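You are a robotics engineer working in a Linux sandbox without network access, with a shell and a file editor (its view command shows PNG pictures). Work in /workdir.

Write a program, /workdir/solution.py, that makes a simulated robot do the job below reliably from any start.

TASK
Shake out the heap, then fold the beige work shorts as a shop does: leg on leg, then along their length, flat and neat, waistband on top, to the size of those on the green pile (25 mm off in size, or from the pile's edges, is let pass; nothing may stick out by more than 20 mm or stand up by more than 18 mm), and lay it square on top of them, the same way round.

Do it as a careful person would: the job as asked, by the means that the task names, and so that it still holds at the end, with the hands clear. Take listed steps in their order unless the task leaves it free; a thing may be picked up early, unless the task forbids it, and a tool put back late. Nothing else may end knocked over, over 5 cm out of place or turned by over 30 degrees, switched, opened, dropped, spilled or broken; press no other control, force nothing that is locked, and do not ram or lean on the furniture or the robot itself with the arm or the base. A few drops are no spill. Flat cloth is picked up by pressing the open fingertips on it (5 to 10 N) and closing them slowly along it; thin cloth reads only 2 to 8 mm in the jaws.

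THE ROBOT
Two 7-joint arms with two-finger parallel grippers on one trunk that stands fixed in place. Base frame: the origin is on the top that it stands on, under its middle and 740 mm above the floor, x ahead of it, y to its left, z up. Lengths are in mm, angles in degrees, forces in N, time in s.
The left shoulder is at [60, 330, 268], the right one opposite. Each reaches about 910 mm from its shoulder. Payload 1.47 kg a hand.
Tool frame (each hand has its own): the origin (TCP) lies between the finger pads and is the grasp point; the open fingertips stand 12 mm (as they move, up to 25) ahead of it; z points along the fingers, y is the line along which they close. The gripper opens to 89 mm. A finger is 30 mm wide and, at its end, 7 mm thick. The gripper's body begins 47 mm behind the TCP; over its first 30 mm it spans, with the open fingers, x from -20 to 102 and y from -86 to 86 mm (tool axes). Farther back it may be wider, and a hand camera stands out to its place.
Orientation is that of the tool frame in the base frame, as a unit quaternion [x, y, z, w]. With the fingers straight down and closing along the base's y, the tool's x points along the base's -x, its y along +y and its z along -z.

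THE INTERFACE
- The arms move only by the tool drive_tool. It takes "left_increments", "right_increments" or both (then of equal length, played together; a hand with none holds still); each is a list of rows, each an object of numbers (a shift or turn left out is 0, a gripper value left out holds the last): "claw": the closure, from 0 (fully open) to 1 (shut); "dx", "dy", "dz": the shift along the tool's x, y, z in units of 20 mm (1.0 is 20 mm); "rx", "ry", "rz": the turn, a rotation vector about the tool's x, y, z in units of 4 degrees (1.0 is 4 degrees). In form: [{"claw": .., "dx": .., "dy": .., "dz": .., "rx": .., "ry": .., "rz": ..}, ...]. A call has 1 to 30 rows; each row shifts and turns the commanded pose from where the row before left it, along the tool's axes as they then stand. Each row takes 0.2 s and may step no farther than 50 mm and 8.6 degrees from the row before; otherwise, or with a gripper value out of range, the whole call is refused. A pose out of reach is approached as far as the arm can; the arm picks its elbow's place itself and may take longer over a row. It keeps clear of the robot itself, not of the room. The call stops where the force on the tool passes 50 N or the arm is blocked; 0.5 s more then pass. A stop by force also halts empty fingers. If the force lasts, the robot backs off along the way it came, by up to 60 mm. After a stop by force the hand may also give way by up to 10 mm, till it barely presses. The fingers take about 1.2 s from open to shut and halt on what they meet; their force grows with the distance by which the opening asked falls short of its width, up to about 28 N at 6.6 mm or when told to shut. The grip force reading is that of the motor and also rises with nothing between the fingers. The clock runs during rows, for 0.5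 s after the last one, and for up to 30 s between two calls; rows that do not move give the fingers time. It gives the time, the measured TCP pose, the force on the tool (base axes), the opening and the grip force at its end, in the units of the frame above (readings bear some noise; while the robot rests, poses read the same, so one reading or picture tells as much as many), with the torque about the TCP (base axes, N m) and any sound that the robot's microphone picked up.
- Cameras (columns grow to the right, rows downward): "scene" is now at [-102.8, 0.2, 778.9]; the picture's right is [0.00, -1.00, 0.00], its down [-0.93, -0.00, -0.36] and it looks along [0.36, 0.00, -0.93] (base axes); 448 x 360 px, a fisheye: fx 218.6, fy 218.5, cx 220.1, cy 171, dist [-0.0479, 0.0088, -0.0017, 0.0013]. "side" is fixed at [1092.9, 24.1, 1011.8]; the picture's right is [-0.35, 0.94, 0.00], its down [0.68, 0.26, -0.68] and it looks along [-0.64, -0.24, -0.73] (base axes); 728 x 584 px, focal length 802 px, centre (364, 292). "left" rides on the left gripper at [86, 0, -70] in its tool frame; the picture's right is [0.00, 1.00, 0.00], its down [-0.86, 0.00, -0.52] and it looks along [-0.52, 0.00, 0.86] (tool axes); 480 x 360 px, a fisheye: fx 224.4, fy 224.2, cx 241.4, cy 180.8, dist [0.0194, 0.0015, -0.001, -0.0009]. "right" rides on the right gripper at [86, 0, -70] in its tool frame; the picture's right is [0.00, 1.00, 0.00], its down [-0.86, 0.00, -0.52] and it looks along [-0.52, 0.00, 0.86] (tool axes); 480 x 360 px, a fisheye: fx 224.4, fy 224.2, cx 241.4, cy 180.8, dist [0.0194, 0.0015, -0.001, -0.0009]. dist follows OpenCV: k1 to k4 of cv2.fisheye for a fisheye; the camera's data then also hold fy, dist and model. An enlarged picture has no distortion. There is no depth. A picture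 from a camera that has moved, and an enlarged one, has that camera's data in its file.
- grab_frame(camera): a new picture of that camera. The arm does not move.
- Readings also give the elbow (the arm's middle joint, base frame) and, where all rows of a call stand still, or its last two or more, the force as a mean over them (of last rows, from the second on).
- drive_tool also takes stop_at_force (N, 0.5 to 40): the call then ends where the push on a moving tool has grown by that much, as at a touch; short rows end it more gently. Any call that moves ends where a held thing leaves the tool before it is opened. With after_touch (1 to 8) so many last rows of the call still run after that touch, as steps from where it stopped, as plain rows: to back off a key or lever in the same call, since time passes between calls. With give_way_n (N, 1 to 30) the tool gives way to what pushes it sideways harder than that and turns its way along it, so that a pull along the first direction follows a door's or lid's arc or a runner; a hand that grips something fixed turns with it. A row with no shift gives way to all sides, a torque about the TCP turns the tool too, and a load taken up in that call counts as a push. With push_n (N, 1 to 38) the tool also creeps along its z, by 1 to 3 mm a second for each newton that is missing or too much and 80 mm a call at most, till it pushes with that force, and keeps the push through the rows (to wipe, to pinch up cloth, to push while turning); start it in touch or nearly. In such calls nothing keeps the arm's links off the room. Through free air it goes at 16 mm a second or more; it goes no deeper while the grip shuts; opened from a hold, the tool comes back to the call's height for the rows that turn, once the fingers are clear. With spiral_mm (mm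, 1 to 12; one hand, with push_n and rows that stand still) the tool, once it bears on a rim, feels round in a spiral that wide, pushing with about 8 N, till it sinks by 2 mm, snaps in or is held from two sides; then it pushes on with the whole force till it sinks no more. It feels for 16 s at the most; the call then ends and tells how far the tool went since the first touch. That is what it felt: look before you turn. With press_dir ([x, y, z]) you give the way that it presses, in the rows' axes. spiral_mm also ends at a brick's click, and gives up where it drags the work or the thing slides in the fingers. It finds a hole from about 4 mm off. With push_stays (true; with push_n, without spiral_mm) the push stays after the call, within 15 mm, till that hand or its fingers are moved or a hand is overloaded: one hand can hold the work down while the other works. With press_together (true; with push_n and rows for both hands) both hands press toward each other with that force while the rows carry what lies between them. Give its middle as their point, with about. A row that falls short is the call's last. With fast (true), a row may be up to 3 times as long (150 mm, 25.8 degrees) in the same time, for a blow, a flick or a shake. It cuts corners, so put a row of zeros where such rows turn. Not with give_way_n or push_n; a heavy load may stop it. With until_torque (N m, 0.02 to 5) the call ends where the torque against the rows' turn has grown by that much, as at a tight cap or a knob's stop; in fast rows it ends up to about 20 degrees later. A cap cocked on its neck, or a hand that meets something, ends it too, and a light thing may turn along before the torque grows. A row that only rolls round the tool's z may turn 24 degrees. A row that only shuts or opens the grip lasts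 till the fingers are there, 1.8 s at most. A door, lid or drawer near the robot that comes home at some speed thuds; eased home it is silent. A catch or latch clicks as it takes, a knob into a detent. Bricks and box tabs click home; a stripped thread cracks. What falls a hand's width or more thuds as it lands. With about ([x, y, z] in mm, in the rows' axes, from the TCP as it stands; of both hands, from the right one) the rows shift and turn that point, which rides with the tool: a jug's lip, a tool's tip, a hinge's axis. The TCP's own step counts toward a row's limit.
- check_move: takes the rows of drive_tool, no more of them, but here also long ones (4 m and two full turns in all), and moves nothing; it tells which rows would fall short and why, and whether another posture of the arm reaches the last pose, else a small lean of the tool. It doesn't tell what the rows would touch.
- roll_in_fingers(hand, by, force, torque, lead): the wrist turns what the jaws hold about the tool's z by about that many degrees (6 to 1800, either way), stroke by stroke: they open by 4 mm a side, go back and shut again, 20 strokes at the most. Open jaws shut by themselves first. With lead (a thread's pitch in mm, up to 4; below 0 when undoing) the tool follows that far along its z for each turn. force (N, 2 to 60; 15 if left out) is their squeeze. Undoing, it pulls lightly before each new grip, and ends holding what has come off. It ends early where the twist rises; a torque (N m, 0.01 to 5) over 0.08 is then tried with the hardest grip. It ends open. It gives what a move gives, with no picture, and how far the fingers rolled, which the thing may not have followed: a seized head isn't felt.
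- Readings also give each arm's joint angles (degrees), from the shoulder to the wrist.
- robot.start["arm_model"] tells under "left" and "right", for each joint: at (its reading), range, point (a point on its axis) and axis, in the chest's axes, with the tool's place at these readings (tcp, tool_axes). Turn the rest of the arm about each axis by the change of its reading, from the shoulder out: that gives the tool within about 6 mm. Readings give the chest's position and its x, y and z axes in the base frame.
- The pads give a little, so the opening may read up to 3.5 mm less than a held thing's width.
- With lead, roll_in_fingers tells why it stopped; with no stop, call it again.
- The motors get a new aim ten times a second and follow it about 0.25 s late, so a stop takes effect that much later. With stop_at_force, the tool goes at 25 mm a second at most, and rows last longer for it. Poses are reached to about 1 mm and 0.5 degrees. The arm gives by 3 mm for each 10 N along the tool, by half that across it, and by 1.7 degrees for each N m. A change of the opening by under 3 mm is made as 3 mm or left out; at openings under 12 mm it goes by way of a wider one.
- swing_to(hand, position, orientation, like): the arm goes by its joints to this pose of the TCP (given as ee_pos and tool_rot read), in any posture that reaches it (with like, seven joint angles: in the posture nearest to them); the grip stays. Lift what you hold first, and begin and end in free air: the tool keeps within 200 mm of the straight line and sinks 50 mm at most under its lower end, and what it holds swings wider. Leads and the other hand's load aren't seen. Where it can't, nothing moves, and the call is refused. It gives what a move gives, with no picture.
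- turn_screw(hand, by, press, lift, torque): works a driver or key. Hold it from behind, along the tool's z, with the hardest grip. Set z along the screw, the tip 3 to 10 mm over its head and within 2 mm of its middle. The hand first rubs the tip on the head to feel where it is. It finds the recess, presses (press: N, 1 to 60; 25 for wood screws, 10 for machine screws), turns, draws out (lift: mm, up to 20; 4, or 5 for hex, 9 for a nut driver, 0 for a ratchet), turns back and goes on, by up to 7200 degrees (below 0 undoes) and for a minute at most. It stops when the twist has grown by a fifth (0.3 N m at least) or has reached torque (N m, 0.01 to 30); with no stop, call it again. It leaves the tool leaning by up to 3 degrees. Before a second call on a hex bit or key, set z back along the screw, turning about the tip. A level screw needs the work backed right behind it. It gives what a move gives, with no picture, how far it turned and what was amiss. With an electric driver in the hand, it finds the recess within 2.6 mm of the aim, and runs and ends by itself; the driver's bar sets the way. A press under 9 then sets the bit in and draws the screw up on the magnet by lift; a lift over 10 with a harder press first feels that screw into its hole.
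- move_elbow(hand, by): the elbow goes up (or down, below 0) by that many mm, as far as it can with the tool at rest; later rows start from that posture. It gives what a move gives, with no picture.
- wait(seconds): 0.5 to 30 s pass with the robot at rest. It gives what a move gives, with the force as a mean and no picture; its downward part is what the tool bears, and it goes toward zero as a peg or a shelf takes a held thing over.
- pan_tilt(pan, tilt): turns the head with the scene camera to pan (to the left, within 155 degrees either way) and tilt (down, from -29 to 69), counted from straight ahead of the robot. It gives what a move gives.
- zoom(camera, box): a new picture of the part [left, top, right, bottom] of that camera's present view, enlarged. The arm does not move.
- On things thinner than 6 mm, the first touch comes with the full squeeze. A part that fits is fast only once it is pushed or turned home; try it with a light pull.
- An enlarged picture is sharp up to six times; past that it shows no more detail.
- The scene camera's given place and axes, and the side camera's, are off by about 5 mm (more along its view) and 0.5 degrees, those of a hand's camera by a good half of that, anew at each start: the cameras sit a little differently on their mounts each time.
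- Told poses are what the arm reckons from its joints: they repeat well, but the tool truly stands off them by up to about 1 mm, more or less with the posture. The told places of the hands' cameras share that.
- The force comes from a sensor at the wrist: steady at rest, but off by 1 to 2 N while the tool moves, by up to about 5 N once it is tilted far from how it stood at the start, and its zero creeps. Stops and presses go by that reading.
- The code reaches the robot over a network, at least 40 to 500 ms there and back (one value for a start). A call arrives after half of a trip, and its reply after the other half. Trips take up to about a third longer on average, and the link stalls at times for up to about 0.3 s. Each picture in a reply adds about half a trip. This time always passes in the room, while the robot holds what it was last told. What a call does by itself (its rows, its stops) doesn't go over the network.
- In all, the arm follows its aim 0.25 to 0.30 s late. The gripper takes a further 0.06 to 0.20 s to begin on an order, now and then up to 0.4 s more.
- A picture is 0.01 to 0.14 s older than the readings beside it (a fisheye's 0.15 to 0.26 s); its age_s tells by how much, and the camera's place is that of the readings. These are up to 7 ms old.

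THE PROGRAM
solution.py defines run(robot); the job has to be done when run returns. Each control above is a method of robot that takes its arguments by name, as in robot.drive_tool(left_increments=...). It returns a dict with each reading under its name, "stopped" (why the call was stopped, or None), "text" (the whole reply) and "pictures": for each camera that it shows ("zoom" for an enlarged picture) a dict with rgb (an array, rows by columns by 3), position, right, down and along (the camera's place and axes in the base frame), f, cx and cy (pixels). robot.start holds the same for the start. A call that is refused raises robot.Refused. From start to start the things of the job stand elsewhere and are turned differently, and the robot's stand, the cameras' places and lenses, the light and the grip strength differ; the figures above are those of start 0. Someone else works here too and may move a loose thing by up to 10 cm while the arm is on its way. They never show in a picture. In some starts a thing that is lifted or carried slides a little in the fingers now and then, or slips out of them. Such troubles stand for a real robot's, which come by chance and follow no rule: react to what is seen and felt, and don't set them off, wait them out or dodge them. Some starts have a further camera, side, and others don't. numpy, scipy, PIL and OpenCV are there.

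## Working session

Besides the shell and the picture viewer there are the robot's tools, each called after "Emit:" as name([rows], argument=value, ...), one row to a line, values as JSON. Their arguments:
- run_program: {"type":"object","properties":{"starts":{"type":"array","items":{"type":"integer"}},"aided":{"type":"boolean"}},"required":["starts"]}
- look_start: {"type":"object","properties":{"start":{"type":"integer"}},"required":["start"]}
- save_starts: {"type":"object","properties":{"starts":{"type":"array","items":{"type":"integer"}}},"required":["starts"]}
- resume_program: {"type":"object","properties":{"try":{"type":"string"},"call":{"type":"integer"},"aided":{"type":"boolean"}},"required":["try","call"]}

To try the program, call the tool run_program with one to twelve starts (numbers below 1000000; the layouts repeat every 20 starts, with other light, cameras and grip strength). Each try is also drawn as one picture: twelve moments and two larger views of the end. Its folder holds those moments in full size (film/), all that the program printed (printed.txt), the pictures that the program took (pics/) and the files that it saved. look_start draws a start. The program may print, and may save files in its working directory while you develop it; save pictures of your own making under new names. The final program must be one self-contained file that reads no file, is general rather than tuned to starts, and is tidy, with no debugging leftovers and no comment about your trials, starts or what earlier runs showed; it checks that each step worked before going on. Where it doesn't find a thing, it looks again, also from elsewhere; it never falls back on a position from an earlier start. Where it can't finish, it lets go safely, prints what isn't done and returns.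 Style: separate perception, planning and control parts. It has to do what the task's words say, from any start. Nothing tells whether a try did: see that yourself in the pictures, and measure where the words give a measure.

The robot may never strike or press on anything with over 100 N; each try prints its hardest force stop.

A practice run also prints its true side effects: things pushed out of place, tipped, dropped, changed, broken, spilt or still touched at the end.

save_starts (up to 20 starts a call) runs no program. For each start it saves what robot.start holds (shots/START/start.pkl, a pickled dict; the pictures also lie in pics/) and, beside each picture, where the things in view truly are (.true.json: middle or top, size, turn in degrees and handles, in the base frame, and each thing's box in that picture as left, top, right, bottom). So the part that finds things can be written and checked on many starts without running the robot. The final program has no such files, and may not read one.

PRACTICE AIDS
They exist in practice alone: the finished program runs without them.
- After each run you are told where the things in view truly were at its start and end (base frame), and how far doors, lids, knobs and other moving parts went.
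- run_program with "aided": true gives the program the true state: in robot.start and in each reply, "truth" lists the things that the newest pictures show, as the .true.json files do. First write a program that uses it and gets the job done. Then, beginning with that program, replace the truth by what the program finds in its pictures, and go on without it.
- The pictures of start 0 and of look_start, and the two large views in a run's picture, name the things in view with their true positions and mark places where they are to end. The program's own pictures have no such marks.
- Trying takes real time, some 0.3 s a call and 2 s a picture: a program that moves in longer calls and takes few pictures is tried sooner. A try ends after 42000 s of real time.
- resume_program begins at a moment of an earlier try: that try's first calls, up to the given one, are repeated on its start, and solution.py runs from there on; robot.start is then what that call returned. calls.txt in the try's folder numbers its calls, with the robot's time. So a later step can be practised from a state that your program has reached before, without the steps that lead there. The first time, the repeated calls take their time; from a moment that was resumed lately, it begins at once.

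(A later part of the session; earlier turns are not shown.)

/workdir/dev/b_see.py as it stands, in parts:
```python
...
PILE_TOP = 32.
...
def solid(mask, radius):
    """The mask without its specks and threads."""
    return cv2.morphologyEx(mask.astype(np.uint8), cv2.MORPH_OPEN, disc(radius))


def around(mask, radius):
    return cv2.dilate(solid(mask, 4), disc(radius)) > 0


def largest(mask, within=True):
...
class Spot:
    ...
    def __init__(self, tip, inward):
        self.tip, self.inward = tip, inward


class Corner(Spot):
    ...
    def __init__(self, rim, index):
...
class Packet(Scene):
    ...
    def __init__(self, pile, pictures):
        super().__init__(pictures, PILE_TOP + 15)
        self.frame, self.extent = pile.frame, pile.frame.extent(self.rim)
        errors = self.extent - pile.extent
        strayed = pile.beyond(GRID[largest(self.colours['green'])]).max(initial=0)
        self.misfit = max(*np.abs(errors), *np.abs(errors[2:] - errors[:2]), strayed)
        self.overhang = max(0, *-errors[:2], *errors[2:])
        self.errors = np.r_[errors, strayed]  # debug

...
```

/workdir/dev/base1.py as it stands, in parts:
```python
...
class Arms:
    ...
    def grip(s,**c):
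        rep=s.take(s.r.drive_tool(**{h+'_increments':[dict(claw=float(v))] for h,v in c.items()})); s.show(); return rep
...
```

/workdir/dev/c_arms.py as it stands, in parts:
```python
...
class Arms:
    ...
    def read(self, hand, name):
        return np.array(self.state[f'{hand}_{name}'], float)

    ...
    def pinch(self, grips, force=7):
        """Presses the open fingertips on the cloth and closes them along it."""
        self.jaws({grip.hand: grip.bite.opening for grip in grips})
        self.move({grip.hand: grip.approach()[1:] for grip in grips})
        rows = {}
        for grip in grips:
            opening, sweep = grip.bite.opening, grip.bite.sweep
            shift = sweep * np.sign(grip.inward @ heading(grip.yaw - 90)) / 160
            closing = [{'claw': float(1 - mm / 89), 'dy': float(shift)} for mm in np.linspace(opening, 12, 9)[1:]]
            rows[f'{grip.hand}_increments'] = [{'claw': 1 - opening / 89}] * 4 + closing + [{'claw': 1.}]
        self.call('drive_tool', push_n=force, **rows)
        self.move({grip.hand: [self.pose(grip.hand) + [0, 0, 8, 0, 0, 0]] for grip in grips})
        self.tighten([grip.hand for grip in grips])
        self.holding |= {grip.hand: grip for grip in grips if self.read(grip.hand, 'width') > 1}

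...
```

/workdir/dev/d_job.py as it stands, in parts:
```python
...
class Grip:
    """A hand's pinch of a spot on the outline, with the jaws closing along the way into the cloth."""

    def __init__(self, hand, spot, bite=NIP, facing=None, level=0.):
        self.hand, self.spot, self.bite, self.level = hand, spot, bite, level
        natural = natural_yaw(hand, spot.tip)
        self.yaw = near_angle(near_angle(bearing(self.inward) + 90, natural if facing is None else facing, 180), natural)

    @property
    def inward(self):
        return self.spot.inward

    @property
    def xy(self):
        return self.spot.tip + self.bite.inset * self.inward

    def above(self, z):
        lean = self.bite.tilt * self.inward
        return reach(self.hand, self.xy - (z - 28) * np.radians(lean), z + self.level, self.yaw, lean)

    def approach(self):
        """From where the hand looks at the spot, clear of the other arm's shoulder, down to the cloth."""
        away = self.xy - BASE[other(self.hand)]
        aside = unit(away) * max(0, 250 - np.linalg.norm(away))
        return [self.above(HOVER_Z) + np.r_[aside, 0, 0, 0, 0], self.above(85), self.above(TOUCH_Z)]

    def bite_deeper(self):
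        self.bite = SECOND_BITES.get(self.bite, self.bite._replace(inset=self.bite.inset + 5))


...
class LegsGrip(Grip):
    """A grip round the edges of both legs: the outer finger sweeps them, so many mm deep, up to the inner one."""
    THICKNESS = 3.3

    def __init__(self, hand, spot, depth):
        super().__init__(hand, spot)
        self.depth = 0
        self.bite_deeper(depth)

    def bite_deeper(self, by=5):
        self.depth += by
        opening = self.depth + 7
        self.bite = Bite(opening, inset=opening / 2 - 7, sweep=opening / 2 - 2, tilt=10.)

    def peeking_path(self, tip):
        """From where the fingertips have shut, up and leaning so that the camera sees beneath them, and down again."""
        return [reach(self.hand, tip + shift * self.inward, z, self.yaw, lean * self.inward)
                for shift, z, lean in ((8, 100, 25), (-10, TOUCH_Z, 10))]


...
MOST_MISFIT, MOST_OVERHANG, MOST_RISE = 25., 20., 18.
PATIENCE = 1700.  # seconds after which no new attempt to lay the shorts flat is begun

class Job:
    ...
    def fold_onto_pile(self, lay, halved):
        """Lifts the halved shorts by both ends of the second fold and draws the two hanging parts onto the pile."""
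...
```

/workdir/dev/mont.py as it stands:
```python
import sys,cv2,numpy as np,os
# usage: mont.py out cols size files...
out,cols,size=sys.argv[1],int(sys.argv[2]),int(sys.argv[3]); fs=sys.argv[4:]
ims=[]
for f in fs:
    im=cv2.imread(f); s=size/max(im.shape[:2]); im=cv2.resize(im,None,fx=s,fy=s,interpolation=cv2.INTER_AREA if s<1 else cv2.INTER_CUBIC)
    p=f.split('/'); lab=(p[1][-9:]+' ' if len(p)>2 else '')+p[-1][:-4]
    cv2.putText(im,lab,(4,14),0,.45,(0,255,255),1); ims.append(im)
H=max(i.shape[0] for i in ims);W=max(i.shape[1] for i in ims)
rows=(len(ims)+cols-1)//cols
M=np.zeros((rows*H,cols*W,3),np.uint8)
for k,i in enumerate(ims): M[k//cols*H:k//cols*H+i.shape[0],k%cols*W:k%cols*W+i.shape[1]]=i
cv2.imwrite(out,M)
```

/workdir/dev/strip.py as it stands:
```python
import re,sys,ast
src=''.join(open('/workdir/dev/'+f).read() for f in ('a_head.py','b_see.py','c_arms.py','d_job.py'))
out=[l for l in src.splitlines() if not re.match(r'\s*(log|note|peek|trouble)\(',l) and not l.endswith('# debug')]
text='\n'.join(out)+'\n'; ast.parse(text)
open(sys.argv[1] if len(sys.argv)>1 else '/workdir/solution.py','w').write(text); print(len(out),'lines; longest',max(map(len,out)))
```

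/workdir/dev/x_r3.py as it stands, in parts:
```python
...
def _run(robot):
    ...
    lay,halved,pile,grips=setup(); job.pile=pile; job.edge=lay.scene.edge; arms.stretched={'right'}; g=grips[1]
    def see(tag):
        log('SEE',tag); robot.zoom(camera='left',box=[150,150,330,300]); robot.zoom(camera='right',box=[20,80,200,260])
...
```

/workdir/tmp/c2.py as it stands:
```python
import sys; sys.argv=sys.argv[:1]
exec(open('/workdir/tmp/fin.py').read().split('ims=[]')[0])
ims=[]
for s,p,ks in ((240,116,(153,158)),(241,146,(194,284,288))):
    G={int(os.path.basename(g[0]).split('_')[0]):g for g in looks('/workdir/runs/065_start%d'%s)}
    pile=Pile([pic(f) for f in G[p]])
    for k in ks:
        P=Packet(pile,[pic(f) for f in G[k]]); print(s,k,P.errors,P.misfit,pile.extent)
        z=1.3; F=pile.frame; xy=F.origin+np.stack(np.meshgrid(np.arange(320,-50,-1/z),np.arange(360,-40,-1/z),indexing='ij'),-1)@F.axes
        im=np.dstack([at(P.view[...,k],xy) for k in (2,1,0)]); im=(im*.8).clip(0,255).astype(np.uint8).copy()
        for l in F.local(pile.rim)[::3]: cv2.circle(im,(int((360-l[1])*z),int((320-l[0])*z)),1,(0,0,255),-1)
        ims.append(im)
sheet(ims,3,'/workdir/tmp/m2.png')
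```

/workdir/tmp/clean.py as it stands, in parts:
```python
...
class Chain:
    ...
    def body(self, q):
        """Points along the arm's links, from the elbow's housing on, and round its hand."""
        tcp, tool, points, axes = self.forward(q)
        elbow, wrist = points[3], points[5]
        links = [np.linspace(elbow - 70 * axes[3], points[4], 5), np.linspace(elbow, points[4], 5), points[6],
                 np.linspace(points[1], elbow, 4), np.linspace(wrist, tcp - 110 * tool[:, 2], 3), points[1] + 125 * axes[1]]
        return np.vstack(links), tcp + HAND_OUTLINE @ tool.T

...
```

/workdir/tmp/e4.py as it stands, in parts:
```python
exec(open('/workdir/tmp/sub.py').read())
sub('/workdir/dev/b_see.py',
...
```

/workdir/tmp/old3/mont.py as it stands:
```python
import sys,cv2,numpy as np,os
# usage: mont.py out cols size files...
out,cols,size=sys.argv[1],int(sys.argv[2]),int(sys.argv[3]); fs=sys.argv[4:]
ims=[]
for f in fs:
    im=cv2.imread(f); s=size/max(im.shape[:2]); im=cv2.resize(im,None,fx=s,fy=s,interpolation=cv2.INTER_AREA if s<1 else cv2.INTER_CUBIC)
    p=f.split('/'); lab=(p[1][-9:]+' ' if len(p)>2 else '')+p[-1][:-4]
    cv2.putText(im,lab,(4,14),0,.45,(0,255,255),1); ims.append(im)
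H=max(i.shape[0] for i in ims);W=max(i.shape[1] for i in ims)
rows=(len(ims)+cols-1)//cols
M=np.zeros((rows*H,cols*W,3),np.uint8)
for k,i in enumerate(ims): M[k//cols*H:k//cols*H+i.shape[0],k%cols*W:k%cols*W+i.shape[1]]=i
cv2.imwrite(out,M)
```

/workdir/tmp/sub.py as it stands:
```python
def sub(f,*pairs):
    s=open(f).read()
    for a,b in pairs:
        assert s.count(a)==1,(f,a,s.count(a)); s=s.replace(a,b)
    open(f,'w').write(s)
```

```bash
cd /workdir; cut -c1-150 runs/066_start256/log.txt; python3 dev/mont.py tmp/m.png 4 480 $(ls runs/066_start256/pics/*.png | grep -v /000_ | tail -8)
```

```text
lay [200.7 161. ] [ 202.1 -198.6] 359.6506625460883 [201.5 -22.8] 1.223522819578477 6.170709 523.2287363174996
confirm right [432.5 -20. ] [-0.  3.] 20
confirm left [427.  240.7] [-2.   8.6] 20
t=269.9 r=1250 drive L[423, 258, 180, 13, 2, -10] F[-0.3 -0.3  0.9] w41.2 g0 m124 R[433, -26, 180, 1, 0, 5] F[ 0.   0.  -0.3] w31.6 g0 m91  | [44, -22
t=271.6 r=1253 drive L[427, 243, 40, 13, 2, -10] F[-0.3 -0.5  1. ] w41.2 g0 m108 R[433, -9, 39, 1, 0, 5] F[ 0.  -0.6  0.2] w31.6 g0 m105  | [53, 5, -4
t=279.5 r=1315 drive L[433, 221, 28, 13, 3, -10] F[0.2 1.1 7. ] w3.6 g10 m115 R[434, 2, 28, 1, 0, 5] F[-0.2 -2.2  7.1] w2.8 g11 m105  | [53, 9, -36, 1
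clock: 279.5
left_ee_pos: [433.1, 221.1, 28.2]
left_tool_rot: [0.99, 0.114, 0.013, 0.087]
left_contact_force: [0.2, 1.1, 7.0]
left_moment: [0.03, -0.08, 0.02]
left_width: 3.6
left_grasp_force: 10.1
left_joint angles: [53.0, 9.4, -36.3, 147.9, 37.6, 23.5, -4.1]
left_elbow: [139.1, 276.9, 550.0]
right
SEE shut
t=280.5 r=1324 drive L[431, 222, 34, 13, 2, -10] F[0.2 0.1 1.5] w2.8 g8 m113 R[432, 1, 32, 1, 0, 5] F[-0.2 -0.4  0.2] w2.4 g10 m105  | [54, 8, -38, 14
t=281.9 r=1332 drive L[431, 222, 34, 13, 2, -10] F[-0.1  0.   1.3] w6.0 g0 m112 R[432, 1, 32, 1, 0, 5] F[-0.3 -0.2 -0.1] w5.2 g0 m105  | [54, 8, -38, 
t=283.2 r=1342 drive L[431, 222, 34, 13, 2, -10] F[-0.2 -0.5  1.8] w2.4 g28 m112 R[432, 2, 32, 1, 0, 5] F[ 0.1 -0.4  0.1] w2.4 g28 m105  | [54, 8, -38
t=284.6 r=1352 drive L[432, 220, 100, 13, 5, -25] F[-0.2 -1.4  0.5] w2.4 g28 m109 R[432, 2, 32, 1, 0, 5] F[-0.2 -0.3 -0.1] w2.4 g28 m105  | [49, -8, -
t=286.1 r=1363 drive L[429, 232, 40, 13, 3, -10] F[-0.2 -0.4  1.4] w2.4 g28 m113 R[432, 2, 32, 1, 0, 5] F[-0.2 -0.3 -0.4] w2.4 g28 m105  | [50, 5, -36
t=287.5 r=1371 drive L[429, 232, 40, 13, 3, -10] F[-0.2 -0.4  0.8] w39.6 g0 m113 R[432, 2, 32, 1, 0, 5] F[ 0.  -0.4  0. ] w2.4 g28 m105  | [50, 5, -36
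t=288.9 r=1379 drive L[426, 244, 110, 13, 2, -10] F[ 0.  -0.3  1.2] w39.6 g0 m115 R[432, 2, 32, 1, 0, 5] F[-0.3 -0.4 -0.1] w2.4 g28 m105  | [46, -11, 
t=289.7 r=1384 drive L[426, 243, 109, 13, 2, -10] F[-0.4 -0.3  0.6] w39.6 g0 m115 R[432, 2, 32, 1, 0, 5] F[-0.2 -0.4 -0.2] w2.4 g28 m105  | [46, -11, 
t=290.9 r=1391 drive L[427, 243, 40, 13, 2, -10] F[ 0.  -0.2  1.3] w39.6 g0 m111 R[432, 2, 32, 1, 0, 5] F[-0.4 -0.5  0.2] w2.4 g28 m105  | [50, 5, -38
t=292.3 r=1399 drive L[426, 241, 32, 13, 2, -10] F[-0.1 -0.3  0.8] w39.6 g0 m114 R[432, 2, 32, 1, 0, 5] F[-0.3 -0.2 -0.3] w2.4 g27 m105  | [50, 6, -36
SEE pressed
t=300.4 r=1456 drive L[433, 222, 27, 13, 2, -10] F[-0.7  1.8  6.7] w4.4 g8 m118 R[432, 2, 32, 1, 0, 5] F[-0.1 -0.3 -0.2] w2.4 g28 m105  | [50, 9, -34,
clock: 300.4
left_ee_pos: [432.9, 221.9, 27.3]
left_tool_rot: [0.99, 0.111, 0.012, 0.088]
left_contact_force: [-0.7, 1.8, 6.7]
left_moment: [0.01, -0.05, 0.02]
left_width: 4.4
left_grasp_force: 8.3
left_joint angles: [50.2, 9.2, -33.7, 148.0, 37.2, 23.3, -4.4]
left_elbow: [140.0, 280.1, 550.0]
right
SEE shut
t=301.6 r=1465 drive L[431, 222, 34, 13, 2, -10] F[-0.7  0.   1. ] w4.0 g7 m116 R[432, 2, 32, 1, 0, 5] F[ 0.  -0.4 -0.1] w2.4 g28 m105  | [51, 8, -35,
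t=303.0 r=1473 drive L[431, 222, 34, 13, 2, -10] F[-0.3  0.1  0.6] w6.8 g0 m116 R[432, 2, 32, 1, 0, 5] F[-0.3 -0.4 -0.2] w2.4 g28 m105  | [51, 8, -35,
t=304.4 r=1482 drive L[431, 222, 34, 13, 2, -10] F[-0.1  0.   0.9] w3.6 g28 m116 R[432, 2, 32, 1, 0, 5] F[-0.1 -0.1 -0.1] w2.4 g28 m105  | [51, 8, -35
t=305.6 r=1490 drive L[432, 219, 100, 13, 5, -24] F[-0.3 -1.2  0.1] w3.6 g28 m113 R[432, 2, 32, 1, 0, 5] F[-0.2 -0.2 -0.1] w2.4 g28 m105  | [46, -8, -
t=307.1 r=1503 drive L[429, 232, 40, 13, 2, -10] F[ 0.2 -0.8  0.8] w3.6 g28 m116 R[432, 2, 32, 1, 0, 5] F[ 0.  -0.1 -0.1] w2.4 g28 m105  | [48, 5, -34
t=308.7 r=1515 drive L[429, 232, 40, 13, 2, -10] F[ 0.1 -0.3  0.8] w39.6 g0 m116 R[432, 2, 32, 1, 0, 5] F[ 0.1 -0.3 -0.1] w2.4 g28 m105  | [48, 5, -34
t=310.1 r=1525 drive L[426, 244, 109, 13, 2, -10] F[ 0.  -0.2  0.7] w39.6 g0 m117 R[432, 2, 32, 1, 0, 5] F[-0.4 -0.1  0.1] w2.4 g28 m105  | [44, -11, 
```

View /workdir/tmp/m.png

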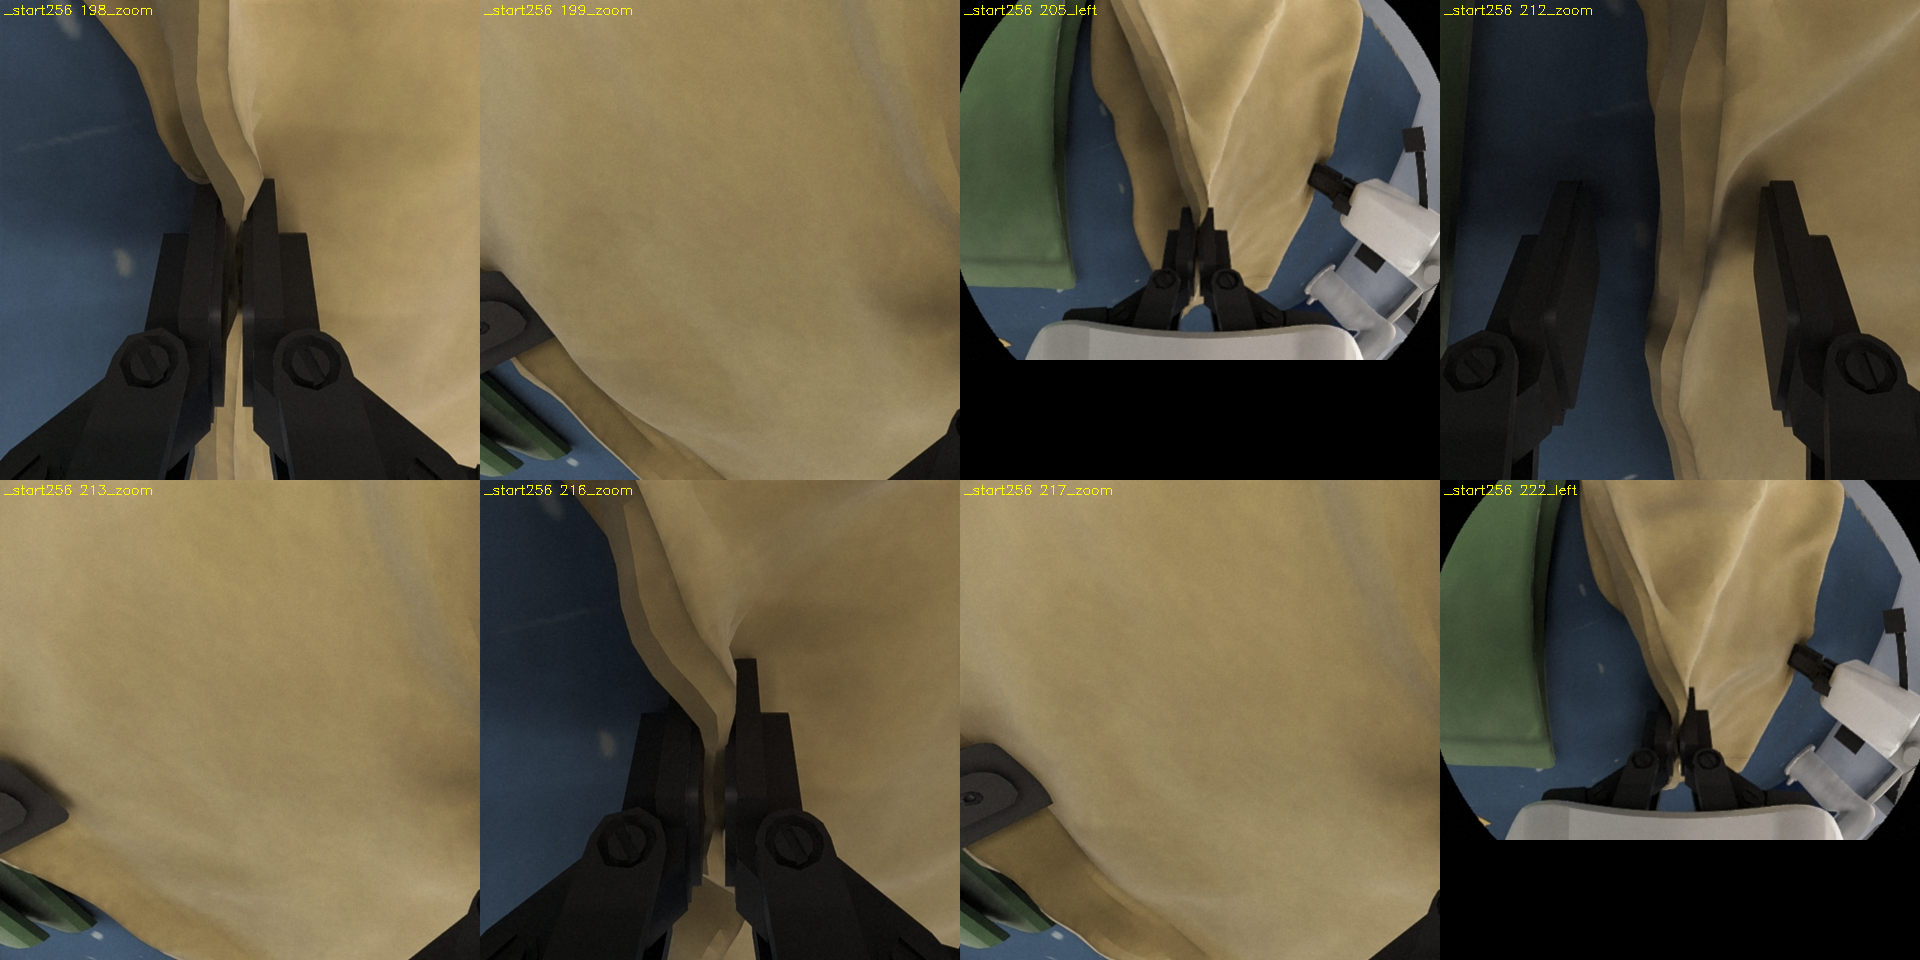

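```bash
cd /workdir; grep -n "^class Scene" -A22 dev/b_see.py; grep -n "^def largest" -A8 dev/b_see.py; grep -n "^def outline" -A8 dev/b_see.py; grep -n "def checked_packet" -A52 dev/d_job.py
```

```text
220:class Scene:
221-    """The shorts, as one look from above shows them at that level, perhaps held by hands or expected near a place."""
222-
223-    def __init__(self, pictures, level=10, hands=(), near=None):
224-        self.view = plan_view(pictures, level)
225-        self.colours = sort_colours(self.view)
226-        self.edge = far_edge(self.colours['table'])
227-        beige = self.colours['beige'] | self.colours['pale'] & (GRID[..., 0] < self.edge)
228-        beige = (beige | washed_out(self.view, beige, self.edge, hands)) & ~around(self.colours['yellow'], 12)
229-        self.cloth = largest(beige, GRID[..., 0] < self.edge - 10 if near is None else np.linalg.norm(GRID - near, axis=-1) < 90)
230-        self.points = GRID[self.cloth]
231-        if len(self.points) < 10000:
232-            raise Setback('the shorts are not in sight')
233-        self.rim = outline(self.cloth)
234-        self.corners = corners(self.rim)
235-
236-    def corner_at(self, place):
237-        """The corner that was let go at this place. If it lies tucked in, the outline's sharpest bend there stands for it."""
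238-        distances = np.linalg.norm(self.rim - place, axis=1)
239-        within = distances.min() + 35
240-        found = [corner for corner in self.corners if np.linalg.norm(corner.tip - place) < within]
241-        found = found or [Corner(self.rim, np.argmax(np.where(distances < within, bends(self.rim, 30), -180)))]
242-        return min(found, key=lambda corner: np.linalg.norm(corner.tip - place))
90:def largest(mask, within=True):
91-    mask = cv2.morphologyEx(solid(mask, 3), cv2.MORPH_CLOSE, disc(2))
92-    labels, count = ndi.label(mask)
93-    if count == 0:
94-        return mask > 0
95-    sizes = ndi.sum(mask & within, labels, np.arange(1, count + 1))
96-    return ndi.binary_fill_holes(labels == 1 + np.argmax(sizes))
97-
98-
106:def outline(mask):
107-    """The mask's rim in steps of 1 mm, counter-clockwise."""
108-    rim = max(cv2.findContours(mask.astype(np.uint8), cv2.RETR_EXTERNAL, cv2.CHAIN_APPROX_NONE)[0], key=len)
109-    rim = ndi.gaussian_filter1d(rim[:, 0, ::-1] + ORIGIN, 2, axis=0, mode='wrap')
110-    if np.sum(rim[:, 0] * np.roll(rim[:, 1], -1) - rim[:, 1] * np.roll(rim[:, 0], -1)) < 0:
111-        rim = rim[::-1]
112-    rim = np.vstack([rim, rim[:1]])
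113-    along = np.r_[0, np.cumsum(np.linalg.norm(np.diff(rim, axis=0), axis=1))]
114-    return np.stack([np.interp(np.arange(along[-1]), along, rim[:, k]) for k in (0, 1)], -1)
618:    def checked_packet(self, leeway=0.):
619-        """Looks at the shorts on the pile, and once more from elsewhere before it finds them badly laid."""
620-        for aside in (0, 90):
621-            packet = self.look_at_packet(aside)
622-            if packet.misfit <= MOST_MISFIT + leeway and packet.overhang <= MOST_OVERHANG + leeway:
623-                return packet
624-        raise Flaw(f'the folded shorts are {packet.fit}')
625-
626-    def finish(self):
627-        rise = self.pat_flat(self.checked_packet(leeway=4))
628-        packet = self.checked_packet()
629-        if rise > MOST_RISE:
630-            raise Flaw(f'the folded shorts stand up by {rise:.0f} mm')
631-        print(f'Done: the folded shorts stand up by {rise:.0f} mm, are {packet.fit}.')
632-
633-    def advance(self):
634-        """Does the next step. True once the job is done."""
635-        if self.folded:
636-            self.finish()
637-            return True
638-        if lay := self.shake_out():
639-            self.fold_onto_pile(lay, self.fold_leg_on_leg(lay))
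640-            self.folded = True
641-        return False
642-
643-    def work(self, steps=80):
644-        """Gives what went wrong last, or None once the job is done."""
645-        failure, setbacks = 'the shorts do not come to lie flat', 0
646-        for _ in range(steps):
647-            if self.clock > PATIENCE and not self.folded or setbacks > 8:
648-                break
649-            try:
650-                if setbacks:
651-                    self.recover(keep=setbacks < 3)
652-                if self.advance():
653-                    return None
654-                setbacks = 0
655-            except Flaw as flaw:
656-                log('FLAW', flaw)
657-                self.folded = False
658-                if self.clock > .75 * PATIENCE:
659-                    return str(flaw)
660-            except Setback as setback:
661-                log('SETBACK', setback)
662-                failure, setbacks = str(setback), setbacks + 1
663-                if setbacks > 1:
664-                    self.ends.pop('left', None)
665-                elif not isinstance(setback, Miss):
666-                    self.tried = self.tried[:-1]
667-        return failure
668-
669-    def clear_away(self):
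670-        for step in (self.recover, partial(self.recover, keep=False), *(partial(self.park, hand) for hand in HANDS)):
```

```bash
cd /workdir; cat > tmp/e.py <<'E'
exec(open('tmp/sub.py').read())
sub('dev/b_see.py',("        super().__init__(pictures, PILE_TOP + 15)\n",
"""        super().__init__(pictures, PILE_TOP + 15)
        self.cloth = body(self.cloth)
        self.rim = outline(self.cloth)
"""),
("def outline(mask):",'''def body(mask):
    """The mask without what hangs on it by a narrow neck, as the pale edge of another cloth does."""
    core = largest(solid(mask, 18))
    return mask & around(core, 11) if core.any() else mask


def outline(mask):'''))
sub('dev/d_job.py',
("PATIENCE = 1700.  #","DOUBT = 5.        # by how much these measures may be wrong\nPATIENCE = 1400.  #"),
("def checked_packet(self, leeway=0.):","def checked_packet(self):"),
("MOST_MISFIT + leeway and packet.overhang <= MOST_OVERHANG + leeway:","MOST_MISFIT + DOUBT and packet.overhang <= MOST_OVERHANG + DOUBT:"),
("self.checked_packet(leeway=4)","self.checked_packet()"),
("if rise > MOST_RISE:","if rise > MOST_RISE + DOUBT:"),
("        print(f'Done: the folded","""        within = packet.misfit <= MOST_MISFIT and packet.overhang <= MOST_OVERHANG and rise <= MOST_RISE
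        verdict = 'Done' if within else 'Perhaps not done neatly enough'
        print(f'{verdict}: the folded"""),
("        failure, setbacks = 'the shorts do not come to lie flat', 0\n","        failure, setbacks = fresh = 'the shorts do not come to lie flat', 0\n"),
("                    return None\n                setbacks = 0\n","                    return None\n                failure, setbacks = fresh\n"),
('with the jaws closing along the way into the cloth."""\n','with the jaws closing along the way into the cloth."""\n    SINKING = 4  # rows for which the fingertips sink before they begin to close\n'),
("    THICKNESS = 3.3\n","    SINKING = 11  # the outer finger has to bear on the table first, or it passes over the lower leg\n    THICKNESS = 3.3\n"))
sub('dev/c_arms.py',("        rows = {}\n        for grip in grips:\n            opening","        rows, sinking = {}, max(grip.SINKING for grip in grips)\n        for grip in grips:\n            opening"),
("opening / 89}] * 4 + closing","opening / 89}] * sinking + closing"))
s=open('dev/x_r3.py').read().split("    def see(tag)")[0]+'''    pinch=arms.pinch
    def first(G):
        del arms.pinch,arms.jaws,job.confirm,arms.begin_both
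        for a,b in zip(G,grips): a.spot.tip=b.spot.tip
        pinch(G)
    arms.pinch=first; arms.jaws=job.confirm=arms.begin_both=lambda *x:None
    job.fold_onto_pile(lay,halved); print(job.checked_packet().fit)
'''
open('dev/x_r4.py','w').write(s)
E
python3 tmp/e.py && python3 tmp/c2.py && python3 tmp/fin.py runs/063_start229 runs/065_start{246,259} && python3 dev/strip.py tmp/clean.py && python3 tmp/undef.py tmp/clean.py; grep -n "body" tmp/clean.py; sh dev/mk.sh x_r4.py
```

```text
240 153 [-13.   3.  -2.   9.   0.] 13.383035668580078 [ -1.  -1. 275. 304.]
240 158 [-16.   6.  -3.  10.   1.] 16.31564057476113 [ -1.  -1. 275. 304.]
241 194 [-3.  8. 17. -1.  0.] 20.902131965561775 [ -1.  -1. 274. 303.]
241 284 [-7. 10. 18. -1.  0.] 25.12578158002546 [ -1.  -1. 274. 303.]
241 288 [-6.  9. 19. -1.  2.] 25.257684744423976 [ -1.  -1. 274. 303.]
229 err [-13.  -0.   9.  -6.] size [298. 299.] pile [276. 304.]
246 err [-9.  7.  4.  9.] size [287. 304.] pile [273. 302.]
259 err [-8.  5. -2. -3.] size [282. 297.] pile [276. 305.]
1501 lines; longest 130
unused globals ['run']
unused members []
unknown members ['SINKING', 'THICKNESS']
119:def gap(body, other_body):
122:               for own, own_radius in zip(body, RADII) for theirs, their_radius in zip(other_body, RADII))
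172:    def body(self, q):
182:        links, hand = self.body(q)
211:    def best_posture(self, ways, now=None, stretched=False, other_body=None):
219:            if other_body is not None:
220:                room = min(room, gap(self.body(q), other_body) - 20)
236:            options[hand].append((q, room, [chain.body(k) for k in postures]))
274:    """The pictures laid on the level z, 1 mm a pixel; later ones cover earlier ones. The gripper's body is left out."""
349:def body(mask):
571:        self.cloth = body(self.cloth)
773:        body = self.chains[other(hand)].body(others_joints)
774:        return self.chains[hand].best_posture(ways, self.read(hand, 'joint angles'), hand in self.stretched, body)
```

Emit:
resume_program(try="065_start256", call=163)

```text
start 256: the program ran to its end; ended at 316 s after 21 calls; force stops 0; side effects: none; picture: runs/067_start256/film.png
truly, at the start (base frame, mm): beige work shorts middle [439.0, -186.0, 30.0], its own corners (two of the hem, then the upper outer ends) [[488.0, -194.0, 1.0], [482.0, -82.0, 1.0], [366.0, -62.0, 4.0], [343.0, -204.0, 3.0]], the middle of its top edge [415.0, -105.0, 1.0], 19% lying open
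truly, at the end (base frame, mm): beige work shorts middle [467.0, 432.0, 48.0], its own corners (two of the hem, then the upper outer ends) [[418.0, 586.0, 33.0], [387.0, 589.0, 44.0], [376.0, 491.0, 39.0], [325.0, 476.0, 46.0]], the middle of its top edge [350.0, 311.0, 38.0], 29% lying open
8 mm off the edges or the size of the pile at most, and stick out by 8 mm
```

```bash
cd /workdir; cut -c1-140 runs/067_start256/log.txt | head -16; sed -i 's/^def body(mask)/def bulk(mask)/; s/self.cloth = body(self.cloth)/self.cloth = bulk(self.cloth)/' dev/b_see.py; python3 dev/strip.py; python3 tmp/undef.py solution.py; python3 tmp/fin.py runs/065_start246; diff solution.py bak/solution065.py; cp solution.py bak/solution068.py; tar czf bak/dev068.tgz dev
```

```text
lay [200.7 161. ] [ 202.1 -198.6] 359.6506625460883 [201.5 -22.8] 1.223522819578477 6.170709 523.2287363174996
confirm right [432.5 -20. ] [-0.  3.] 20
confirm left [427.  240.7] [-2.   8.6] 20
F2 [array([432.5, -20. ]), array([427. , 240.7])]
t=269.9 r=10 drive L[423, 258, 180, 13, 2, -10] F[-0.2 -0.2  0.8] w41.2 g0 m124 R[433, -26, 180, 1, 0, 5] F[-0.1 -0.1  0. ] w31.6 g0 m91  | 
t=271.5 r=13 drive L[427, 243, 40, 13, 2, -10] F[-0.2 -0.4  0.9] w41.2 g0 m108 R[432, -10, 40, 1, 0, 5] F[ 0.3 -0.4  0.1] w31.6 g0 m105  | [
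t=280.9 r=108 drive L[433, 221, 28, 13, 2, -10] F[-0.5  1.8  6.6] w8.8 g22 m115 R[433, 1, 28, 1, 0, 5] F[-0.8 -2.1  7.4] w4.8 g7 m105  | [53
t=282.3 r=122 drive L[431, 222, 33, 13, 2, -10] F[ 0.  -0.6  1.7] w4.4 g10 m113 R[432, 1, 32, 1, 0, 5] F[ 0.  -0.7  0.7] w2.4 g28 m105  | [5
t=283.6 r=133 drive L[431, 222, 33, 13, 2, -10] F[-0.5 -0.2  1.2] w6.8 g1 m113 R[432, 1, 32, 1, 0, 5] F[-0.3 -0.6  0.6] w2.4 g28 m105  | [54
t=284.9 r=143 drive L[431, 222, 33, 13, 2, -10] F[-0.3 -0.3  1.5] w3.6 g27 m113 R[432, 1, 32, 1, 0, 5] F[-0.4 -0.4  0.6] w2.4 g28 m105  | [5
t=286.3 r=154 drive L[432, 220, 100, 13, 5, -25] F[-0.2 -1.3  0.2] w3.6 g27 m109 R[431, 2, 32, 1, 0, 5] F[ 0.  -0.3  0.4] w2.4 g28 m105  | [
t=289.9 r=181 drive L[438, 219, 355, 1, -1, -25] F[-0.1 -1.9 -0.6] w3.6 g26 m127 R[443, -2, 355, 1, 0, 6] F[ 0.2  0.3 -1.6] w2.4 g28 m89  | 
t=291.7 r=195 drive L[437, 238, 354, 1, -1, -25] F[-0.2 -3.2 -0.1] w3.6 g26 m125 R[442, 0, 354, 1, 0, 6] F[ 0.   1.5 -1.1] w2.4 g28 m89 stop
span 221.66526964355265
t=295.3 r=228 drive L[368, 552, 350, -3, -1, -25] F[ 0.2 -2.1 -0.6] w3.6 g27 m83 R[352, 309, 352, -3, 7, 21] F[ 0.2  0.5 -1.5] w2.4 g28 m105
t=296.9 r=239 wait L[368, 552, 350, -3, -1, -25] F[-0.1 -2.  -0.3] w3.6 g27 m83 R[352, 309, 352, -3, 7, 21] F[ 0.   0.5 -1.7] w2.4 g28 m105 
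1501 lines; longest 130
unused globals ['run']
unused members []
unknown members ['SINKING', 'THICKNESS']
246 err [-9.  7.  4.  9.] size [287. 304.] pile [273. 302.]
349,354d348
< def bulk(mask):
<     """The mask without what hangs on it by a narrow neck, as the pale edge of another cloth does."""
<     core = largest(solid(mask, 18))
<     return mask & around(core, 11) if core.any() else mask
< 
< 
571,572d564
<         self.cloth = bulk(self.cloth)
<         self.rim = outline(self.cloth)
811c803
<         rows, sinking = {}, max(grip.SINKING for grip in grips)
---
>         rows = {}
816c808
<             rows[f'{grip.hand}_increments'] = [{'claw': 1 - opening / 89}] * sinking + closing + [{'claw': 1.}]
---
>             rows[f'{grip.hand}_increments'] = [{'claw': 1 - opening / 89}] * 4 + closing + [{'claw': 1.}]
875d866
<     SINKING = 4  # rows for which the fingertips sink before they begin to close
935d925
<     SINKING = 11  # the outer finger has to bear on the table first, or it passes over the lower leg
1058,1059c1048
< DOUBT = 5.        # by how much these measures may be wrong
< PATIENCE = 1400.  # seconds after which no new attempt to lay the shorts flat is begun
---
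> PATIENCE = 1700.  # seconds after which no new attempt to lay the shorts flat is begun
1439c1428
<     def checked_packet(self):
---
>     def checked_packet(self, leeway=0.):
1443c1432
<             if packet.misfit <= MOST_MISFIT + DOUBT and packet.overhang <= MOST_OVERHANG + DOUBT:
---
>             if packet.misfit <= MOST_MISFIT + leeway and packet.overhang <= MOST_OVERHANG + leeway:
1448c1437
<         rise = self.pat_flat(self.checked_packet())
---
>         rise = self.pat_flat(self.checked_packet(leeway=4))
1450c1439
<         if rise > MOST_RISE + DOUBT:
---
>         if rise > MOST_RISE:
1452,1454c1441
<         within = packet.misfit <= MOST_MISFIT and packet.overhang <= MOST_OVERHANG and rise <= MOST_RISE
<         verdict = 'Done' if within else 'Perhaps not done neatly enough'
<         print(f'{verdict}: the folded shorts stand up by {rise:.0f} mm, are {packet.fit}.')
---
>         print(f'Done: the folded shorts stand up by {rise:.0f} mm, are {packet.fit}.')
1468c1455
<         failure, setbacks = fresh = 'the shorts do not come to lie flat', 0
---
>         failure, setbacks = 'the shorts do not come to lie flat', 0
1477c1464
<                 failure, setbacks = fresh
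---
>                 setbacks = 0
```

Emit:
run_program(starts=[260,261,264,268,269,272,274,276,277,278])

```text
start 260: the program ran to its end; ended at 525 s after 231 calls; force stops 0; side effects: none; picture: runs/068_start260/film.png
truly, at the start (base frame, mm): beige work shorts middle [409.0, -185.0, 30.0], its own corners (two of the hem, then the upper outer ends) [[458.0, -198.0, 1.0], [464.0, -87.0, 1.0], [350.0, -54.0, 4.0], [312.0, -192.0, 3.0]], the middle of its top edge [394.0, -102.0, 1.0], 19% lying open
truly, at the end (base frame, mm): beige work shorts middle [468.0, 479.0, 41.0], its own corners (two of the hem, then the upper outer ends) [[419.0, 635.0, 34.0], [391.0, 627.0, 44.0], [349.0, 548.0, 40.0], [318.0, 516.0, 39.0]], the middle of its top edge [330.0, 362.0, 34.0], 32% lying open; folded green shorts middle [455.0, 492.0, 24.0], turned 93.0 degrees; duster middle [216.0, 553.0, 19.0], its own corners [[298.0, 501.0, 6.0], [231.0, 561.0, 1.0], [246.0, 602.0, 25.0], [134.0, 445.0, 2.0]], 28% lying open; folded green shorts middle [463.0, 492.0, 8.0], turned 90.0 degrees
Done: the folded shorts stand up by 12 mm, are 11 mm off the edges or the size of the pile at most, and stick out by 11 mm.

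start 261: the program ran to its end; ended at 428 s after 200 calls; force stops 0; side effects: none; picture: runs/068_start261/film.png
truly, at the start (base frame, mm): beige work shorts middle [344.0, -260.0, 30.0], its own corners (two of the hem, then the upper outer ends) [[394.0, -266.0, 1.0], [384.0, -155.0, 1.0], [267.0, -138.0, 4.0], [248.0, -281.0, 3.0]], the middle of its top edge [317.0, -180.0, 1.0], 19% lying open
truly, at the end (base frame, mm): beige work shorts middle [405.0, 428.0, 42.0], its own corners (two of the hem, then the upper outer ends) [[343.0, 559.0, 34.0], [312.0, 575.0, 43.0], [287.0, 497.0, 37.0], [279.0, 494.0, 46.0]], the middle of its top edge [270.0, 327.0, 35.0], 30% lying open; folded green shorts middle [385.0, 450.0, 24.0], turned 85.0 degrees; folded green shorts middle [392.0, 445.0, 8.0], turned 82.0 degrees; duster middle [116.0, 554.0, 19.0], its own corners [[198.0, 500.0, 4.0], [130.0, 561.0, 1.0], [146.0, 602.0, 25.0], [34.0, 445.0, 2.0]], 28% lying open
Done: the folded shorts stand up by 8 mm, are 22 mm off the edges or the size of the pile at most, and stick out by 18 mm.

start 264: the program ran to its end; ended at 323 s after 163 calls; force stops 0; side effects: none; picture: runs/068_start264/film.png
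truly, at the start (base frame, mm): beige work shorts middle [516.0, -269.0, 30.0], its own corners (two of the hem, then the upper outer ends) [[565.0, -280.0, 1.0], [564.0, -168.0, 1.0], [449.0, -142.0, 4.0], [419.0, -283.0, 3.0]], the middle of its top edge [495.0, -188.0, 1.0], 19% lying open
truly, at the end (base frame, mm): beige work shorts middle [484.0, 483.0, 41.0], its own corners (two of the hem, then the upper outer ends) [[415.0, 630.0, 34.0], [379.0, 621.0, 46.0], [348.0, 538.0, 36.0], [338.0, 509.0, 51.0]], the middle of its top edge [367.0, 365.0, 33.0], 31% lying open; folded green shorts middle [465.0, 500.0, 24.0], turned 97.0 degrees; duster middle [215.0, 553.0, 19.0], its own corners [[297.0, 499.0, 6.0], [230.0, 561.0, 1.0], [246.0, 603.0, 25.0], [134.0, 445.0, 2.0]], 28% lying open; folded green shorts middle [472.0, 498.0, 8.0], turned 95.0 degrees
Done: the folded shorts stand up by 9 mm, are 13 mm off the edges or the size of the pile at most, and stick out by 13 mm.

start 268: the program ran to its end; ended at 420 s after 180 calls; force stops 0; side effects: none; picture: runs/068_start268/film.png
truly, at the start (base frame, mm): beige work shorts middle [472.0, -211.0, 30.0], its own corners (two of the hem, then the upper outer ends) [[522.0, -218.0, 1.0], [515.0, -107.0, 1.0], [398.0, -87.0, 4.0], [376.0, -229.0, 3.0]], the middle of its top edge [447.0, -130.0, 1.0], 19% lying open
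truly, at the end (base frame, mm): beige work shorts middle [512.0, 403.0, 42.0], its own corners (two of the hem, then the upper outer ends) [[463.0, 562.0, 34.0], [421.0, 561.0, 39.0], [405.0, 474.0, 39.0], [362.0, 430.0, 39.0]], the middle of its top edge [385.0, 291.0, 33.0], 32% lying open; duster middle [216.0, 554.0, 19.0], its own corners [[298.0, 500.0, 4.0], [230.0, 561.0, 1.0], [246.0, 603.0, 25.0], [134.0, 445.0, 2.0]], 28% lying open; folded green shorts middle [501.0, 414.0, 24.0], turned 93.0 degrees; folded green shorts middle [508.0, 414.0, 8.0], turned 91.0 degrees
Done: the folded shorts stand up by 11 mm, are 13 mm off the edges or the size of the pile at most, and stick out by 13 mm.

start 269: the program ran to its end; ended at 369 s after 185 calls; force stops 0; side effects: none; picture: runs/068_start269/film.png
truly, at the start (base frame, mm): beige work shorts middle [374.0, -210.0, 30.0], its own corners (two of the hem, then the upper outer ends) [[424.0, -211.0, 1.0], [403.0, -101.0, 1.0], [285.0, -96.0, 4.0], [281.0, -240.0, 3.0]], the middle of its top edge [339.0, -133.0, 1.0], 19% lying open
truly, at the end (base frame, mm): beige work shorts middle [378.0, 457.0, 42.0], its own corners (two of the hem, then the upper outer ends) [[323.0, 606.0, 34.0], [295.0, 609.0, 38.0], [266.0, 523.0, 40.0], [241.0, 506.0, 44.0]], the middle of its top edge [239.0, 347.0, 34.0], 31% lying open; folded green shorts middle [368.0, 475.0, 24.0], turned 88.0 degrees; folded green shorts middle [376.0, 473.0, 8.0], turned 85.0 degrees; duster middle [116.0, 554.0, 19.0], its own corners [[198.0, 500.0, 4.0], [130.0, 561.0, 1.0], [146.0, 603.0, 25.0], [34.0, 445.0, 2.0]], 28% lying open
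Done: the folded shorts stand up by 11 mm, are 10 mm off the edges or the size of the pile at most, and stick out by 9 mm.

start 272: the program ran to its end; ended at 458 s after 236 calls; force stops 0; side effects: none; picture: runs/068_start272/film.png
truly, at the start (base frame, mm): beige work shorts middle [394.0, -250.0, 30.0], its own corners (two of the hem, then the upper outer ends) [[443.0, -239.0, 1.0], [398.0, -137.0, 1.0], [282.0, -159.0, 4.0], [311.0, -300.0, 3.0]], the middle of its top edge [343.0, -183.0, 1.0], 19% lying open
truly, at the end (base frame, mm): beige work shorts middle [411.0, 423.0, 42.0], its own corners (two of the hem, then the upper outer ends) [[358.0, 569.0, 34.0], [334.0, 576.0, 44.0], [258.0, 485.0, 32.0], [271.0, 458.0, 49.0]], the middle of its top edge [283.0, 330.0, 33.0], 31% lying open; folded green shorts middle [406.0, 449.0, 24.0], turned 91.0 degrees; folded green shorts middle [413.0, 451.0, 8.0], turned 88.0 degrees; duster middle [116.0, 554.0, 19.0], its own corners [[198.0, 500.0, 4.0], [130.0, 561.0, 1.0], [146.0, 602.0, 25.0], [34.0, 445.0, 2.0]], 28% lying open
Done: the folded shorts stand up by 12 mm, are 14 mm off the edges or the size of the pile at most, and stick out by 9 mm.

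start 274: the program ran to its end; ended at 397 s after 179 calls; force stops 0; side effects: none; picture: runs/068_start274/film.png
truly, at the start (base frame, mm): beige work shorts middle [471.0, -200.0, 30.0], its own corners (two of the hem, then the upper outer ends) [[519.0, -214.0, 1.0], [528.0, -103.0, 1.0], [415.0, -67.0, 4.0], [374.0, -205.0, 3.0]], the middle of its top edge [458.0, -117.0, 1.0], 19% lying open
truly, at the end (base frame, mm): beige work shorts middle [439.0, 443.0, 42.0], its own corners (two of the hem, then the upper outer ends) [[397.0, 591.0, 34.0], [366.0, 611.0, 43.0], [319.0, 505.0, 37.0], [284.0, 479.0, 39.0]], the middle of its top edge [315.0, 315.0, 33.0], 32% lying open; folded green shorts middle [424.0, 453.0, 24.0], turned 92.0 degrees; folded green shorts middle [432.0, 455.0, 8.0], turned 89.0 degrees; duster middle [166.0, 554.0, 19.0], its own corners [[248.0, 500.0, 4.0], [180.0, 561.0, 1.0], [196.0, 602.0, 25.0], [84.0, 445.0, 2.0]], 28% lying open
Done: the folded shorts stand up by 11 mm, are 16 mm off the edges or the size of the pile at most, and stick out by 13 mm.

start 276: the program ran to its end; ended at 1201 s after 622 calls; force stops 1, the hardest at 50 N; side effects: none; picture: runs/068_start276/film.png
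truly, at the start (base frame, mm): beige work shorts middle [439.0, -186.0, 30.0], its own corners (two of the hem, then the upper outer ends) [[488.0, -193.0, 1.0], [482.0, -82.0, 1.0], [366.0, -62.0, 4.0], [343.0, -204.0, 3.0]], the middle of its top edge [415.0, -105.0, 1.0], 19% lying open
truly, at the end (base frame, mm): beige work shorts middle [463.0, 433.0, 43.0], its own corners (two of the hem, then the upper outer ends) [[419.0, 604.0, 35.0], [377.0, 576.0, 32.0], [358.0, 470.0, 34.0], [330.0, 496.0, 45.0]], the middle of its top edge [311.0, 336.0, 44.0], 31% lying open; folded green shorts middle [460.0, 449.0, 24.0], turned 89.0 degrees; duster middle [216.0, 554.0, 19.0], its own corners [[298.0, 500.0, 4.0], [230.0, 561.0, 1.0], [246.0, 603.0, 25.0], [134.0, 445.0, 2.0]], 28% lying open; folded green shorts middle [469.0, 449.0, 8.0], turned 86.0 degrees
Done: the folded shorts stand up by 14 mm, are 6 mm off the edges or the size of the pile at most, and stick out by 6 mm.

start 277: the program ran to its end; ended at 404 s after 219 calls; force stops 0; side effects: none; picture: runs/068_start277/film.png
truly, at the start (base frame, mm): beige work shorts middle [336.0, -176.0, 30.0], its own corners (two of the hem, then the upper outer ends) [[385.0, -187.0, 1.0], [385.0, -75.0, 1.0], [270.0, -48.0, 4.0], [239.0, -189.0, 3.0]], the middle of its top edge [316.0, -94.0, 1.0], 19% lying open
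truly, at the end (base frame, mm): beige work shorts middle [382.0, 435.0, 41.0], its own corners (two of the hem, then the upper outer ends) [[318.0, 568.0, 34.0], [295.0, 581.0, 46.0], [260.0, 481.0, 43.0], [231.0, 470.0, 43.0]], the middle of its top edge [250.0, 308.0, 34.0], 31% lying open; folded green shorts middle [367.0, 461.0, 24.0], turned 94.0 degrees; folded green shorts middle [374.0, 461.0, 8.0], turned 92.0 degrees; duster middle [116.0, 554.0, 19.0], its own corners [[197.0, 501.0, 4.0], [130.0, 561.0, 1.0], [146.0, 603.0, 25.0], [34.0, 445.0, 2.0]], 28% lying open
Done: the folded shorts stand up by 10 mm, are 18 mm off the edges or the size of the pile at most, and stick out by 12 mm.

start 278: the program ran to its end; ended at 530 s after 261 calls; force stops 0; side effects: none; picture: runs/068_start278/film.png
truly, at the start (base frame, mm): beige work shorts middle [362.0, -274.0, 30.0], its own corners (two of the hem, then the upper outer ends) [[405.0, -300.0, 1.0], [442.0, -195.0, 1.0], [342.0, -132.0, 4.0], [266.0, -254.0, 3.0]], the middle of its top edge [371.0, -190.0, 1.0], 19% lying open
truly, at the end (base frame, mm): beige work shorts middle [410.0, 421.0, 42.0], its own corners (two of the hem, then the upper outer ends) [[337.0, 568.0, 38.0], [302.0, 533.0, 45.0], [283.0, 436.0, 40.0], [254.0, 447.0, 42.0]], the middle of its top edge [306.0, 275.0, 41.0], 31% lying open; folded green shorts middle [388.0, 445.0, 24.0], turned 97.0 degrees; folded green shorts middle [394.0, 443.0, 8.0], turned 95.0 degrees; duster middle [116.0, 554.0, 19.0], its own corners [[198.0, 500.0, 4.0], [130.0, 561.0, 1.0], [146.0, 602.0, 25.0], [34.0, 445.0, 2.0]], 28% lying open
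Perhaps not done neatly enough: the folded shorts stand up by 11 mm, are 24 mm off the edges or the size of the pile at most, and stick out by 21 mm.
```

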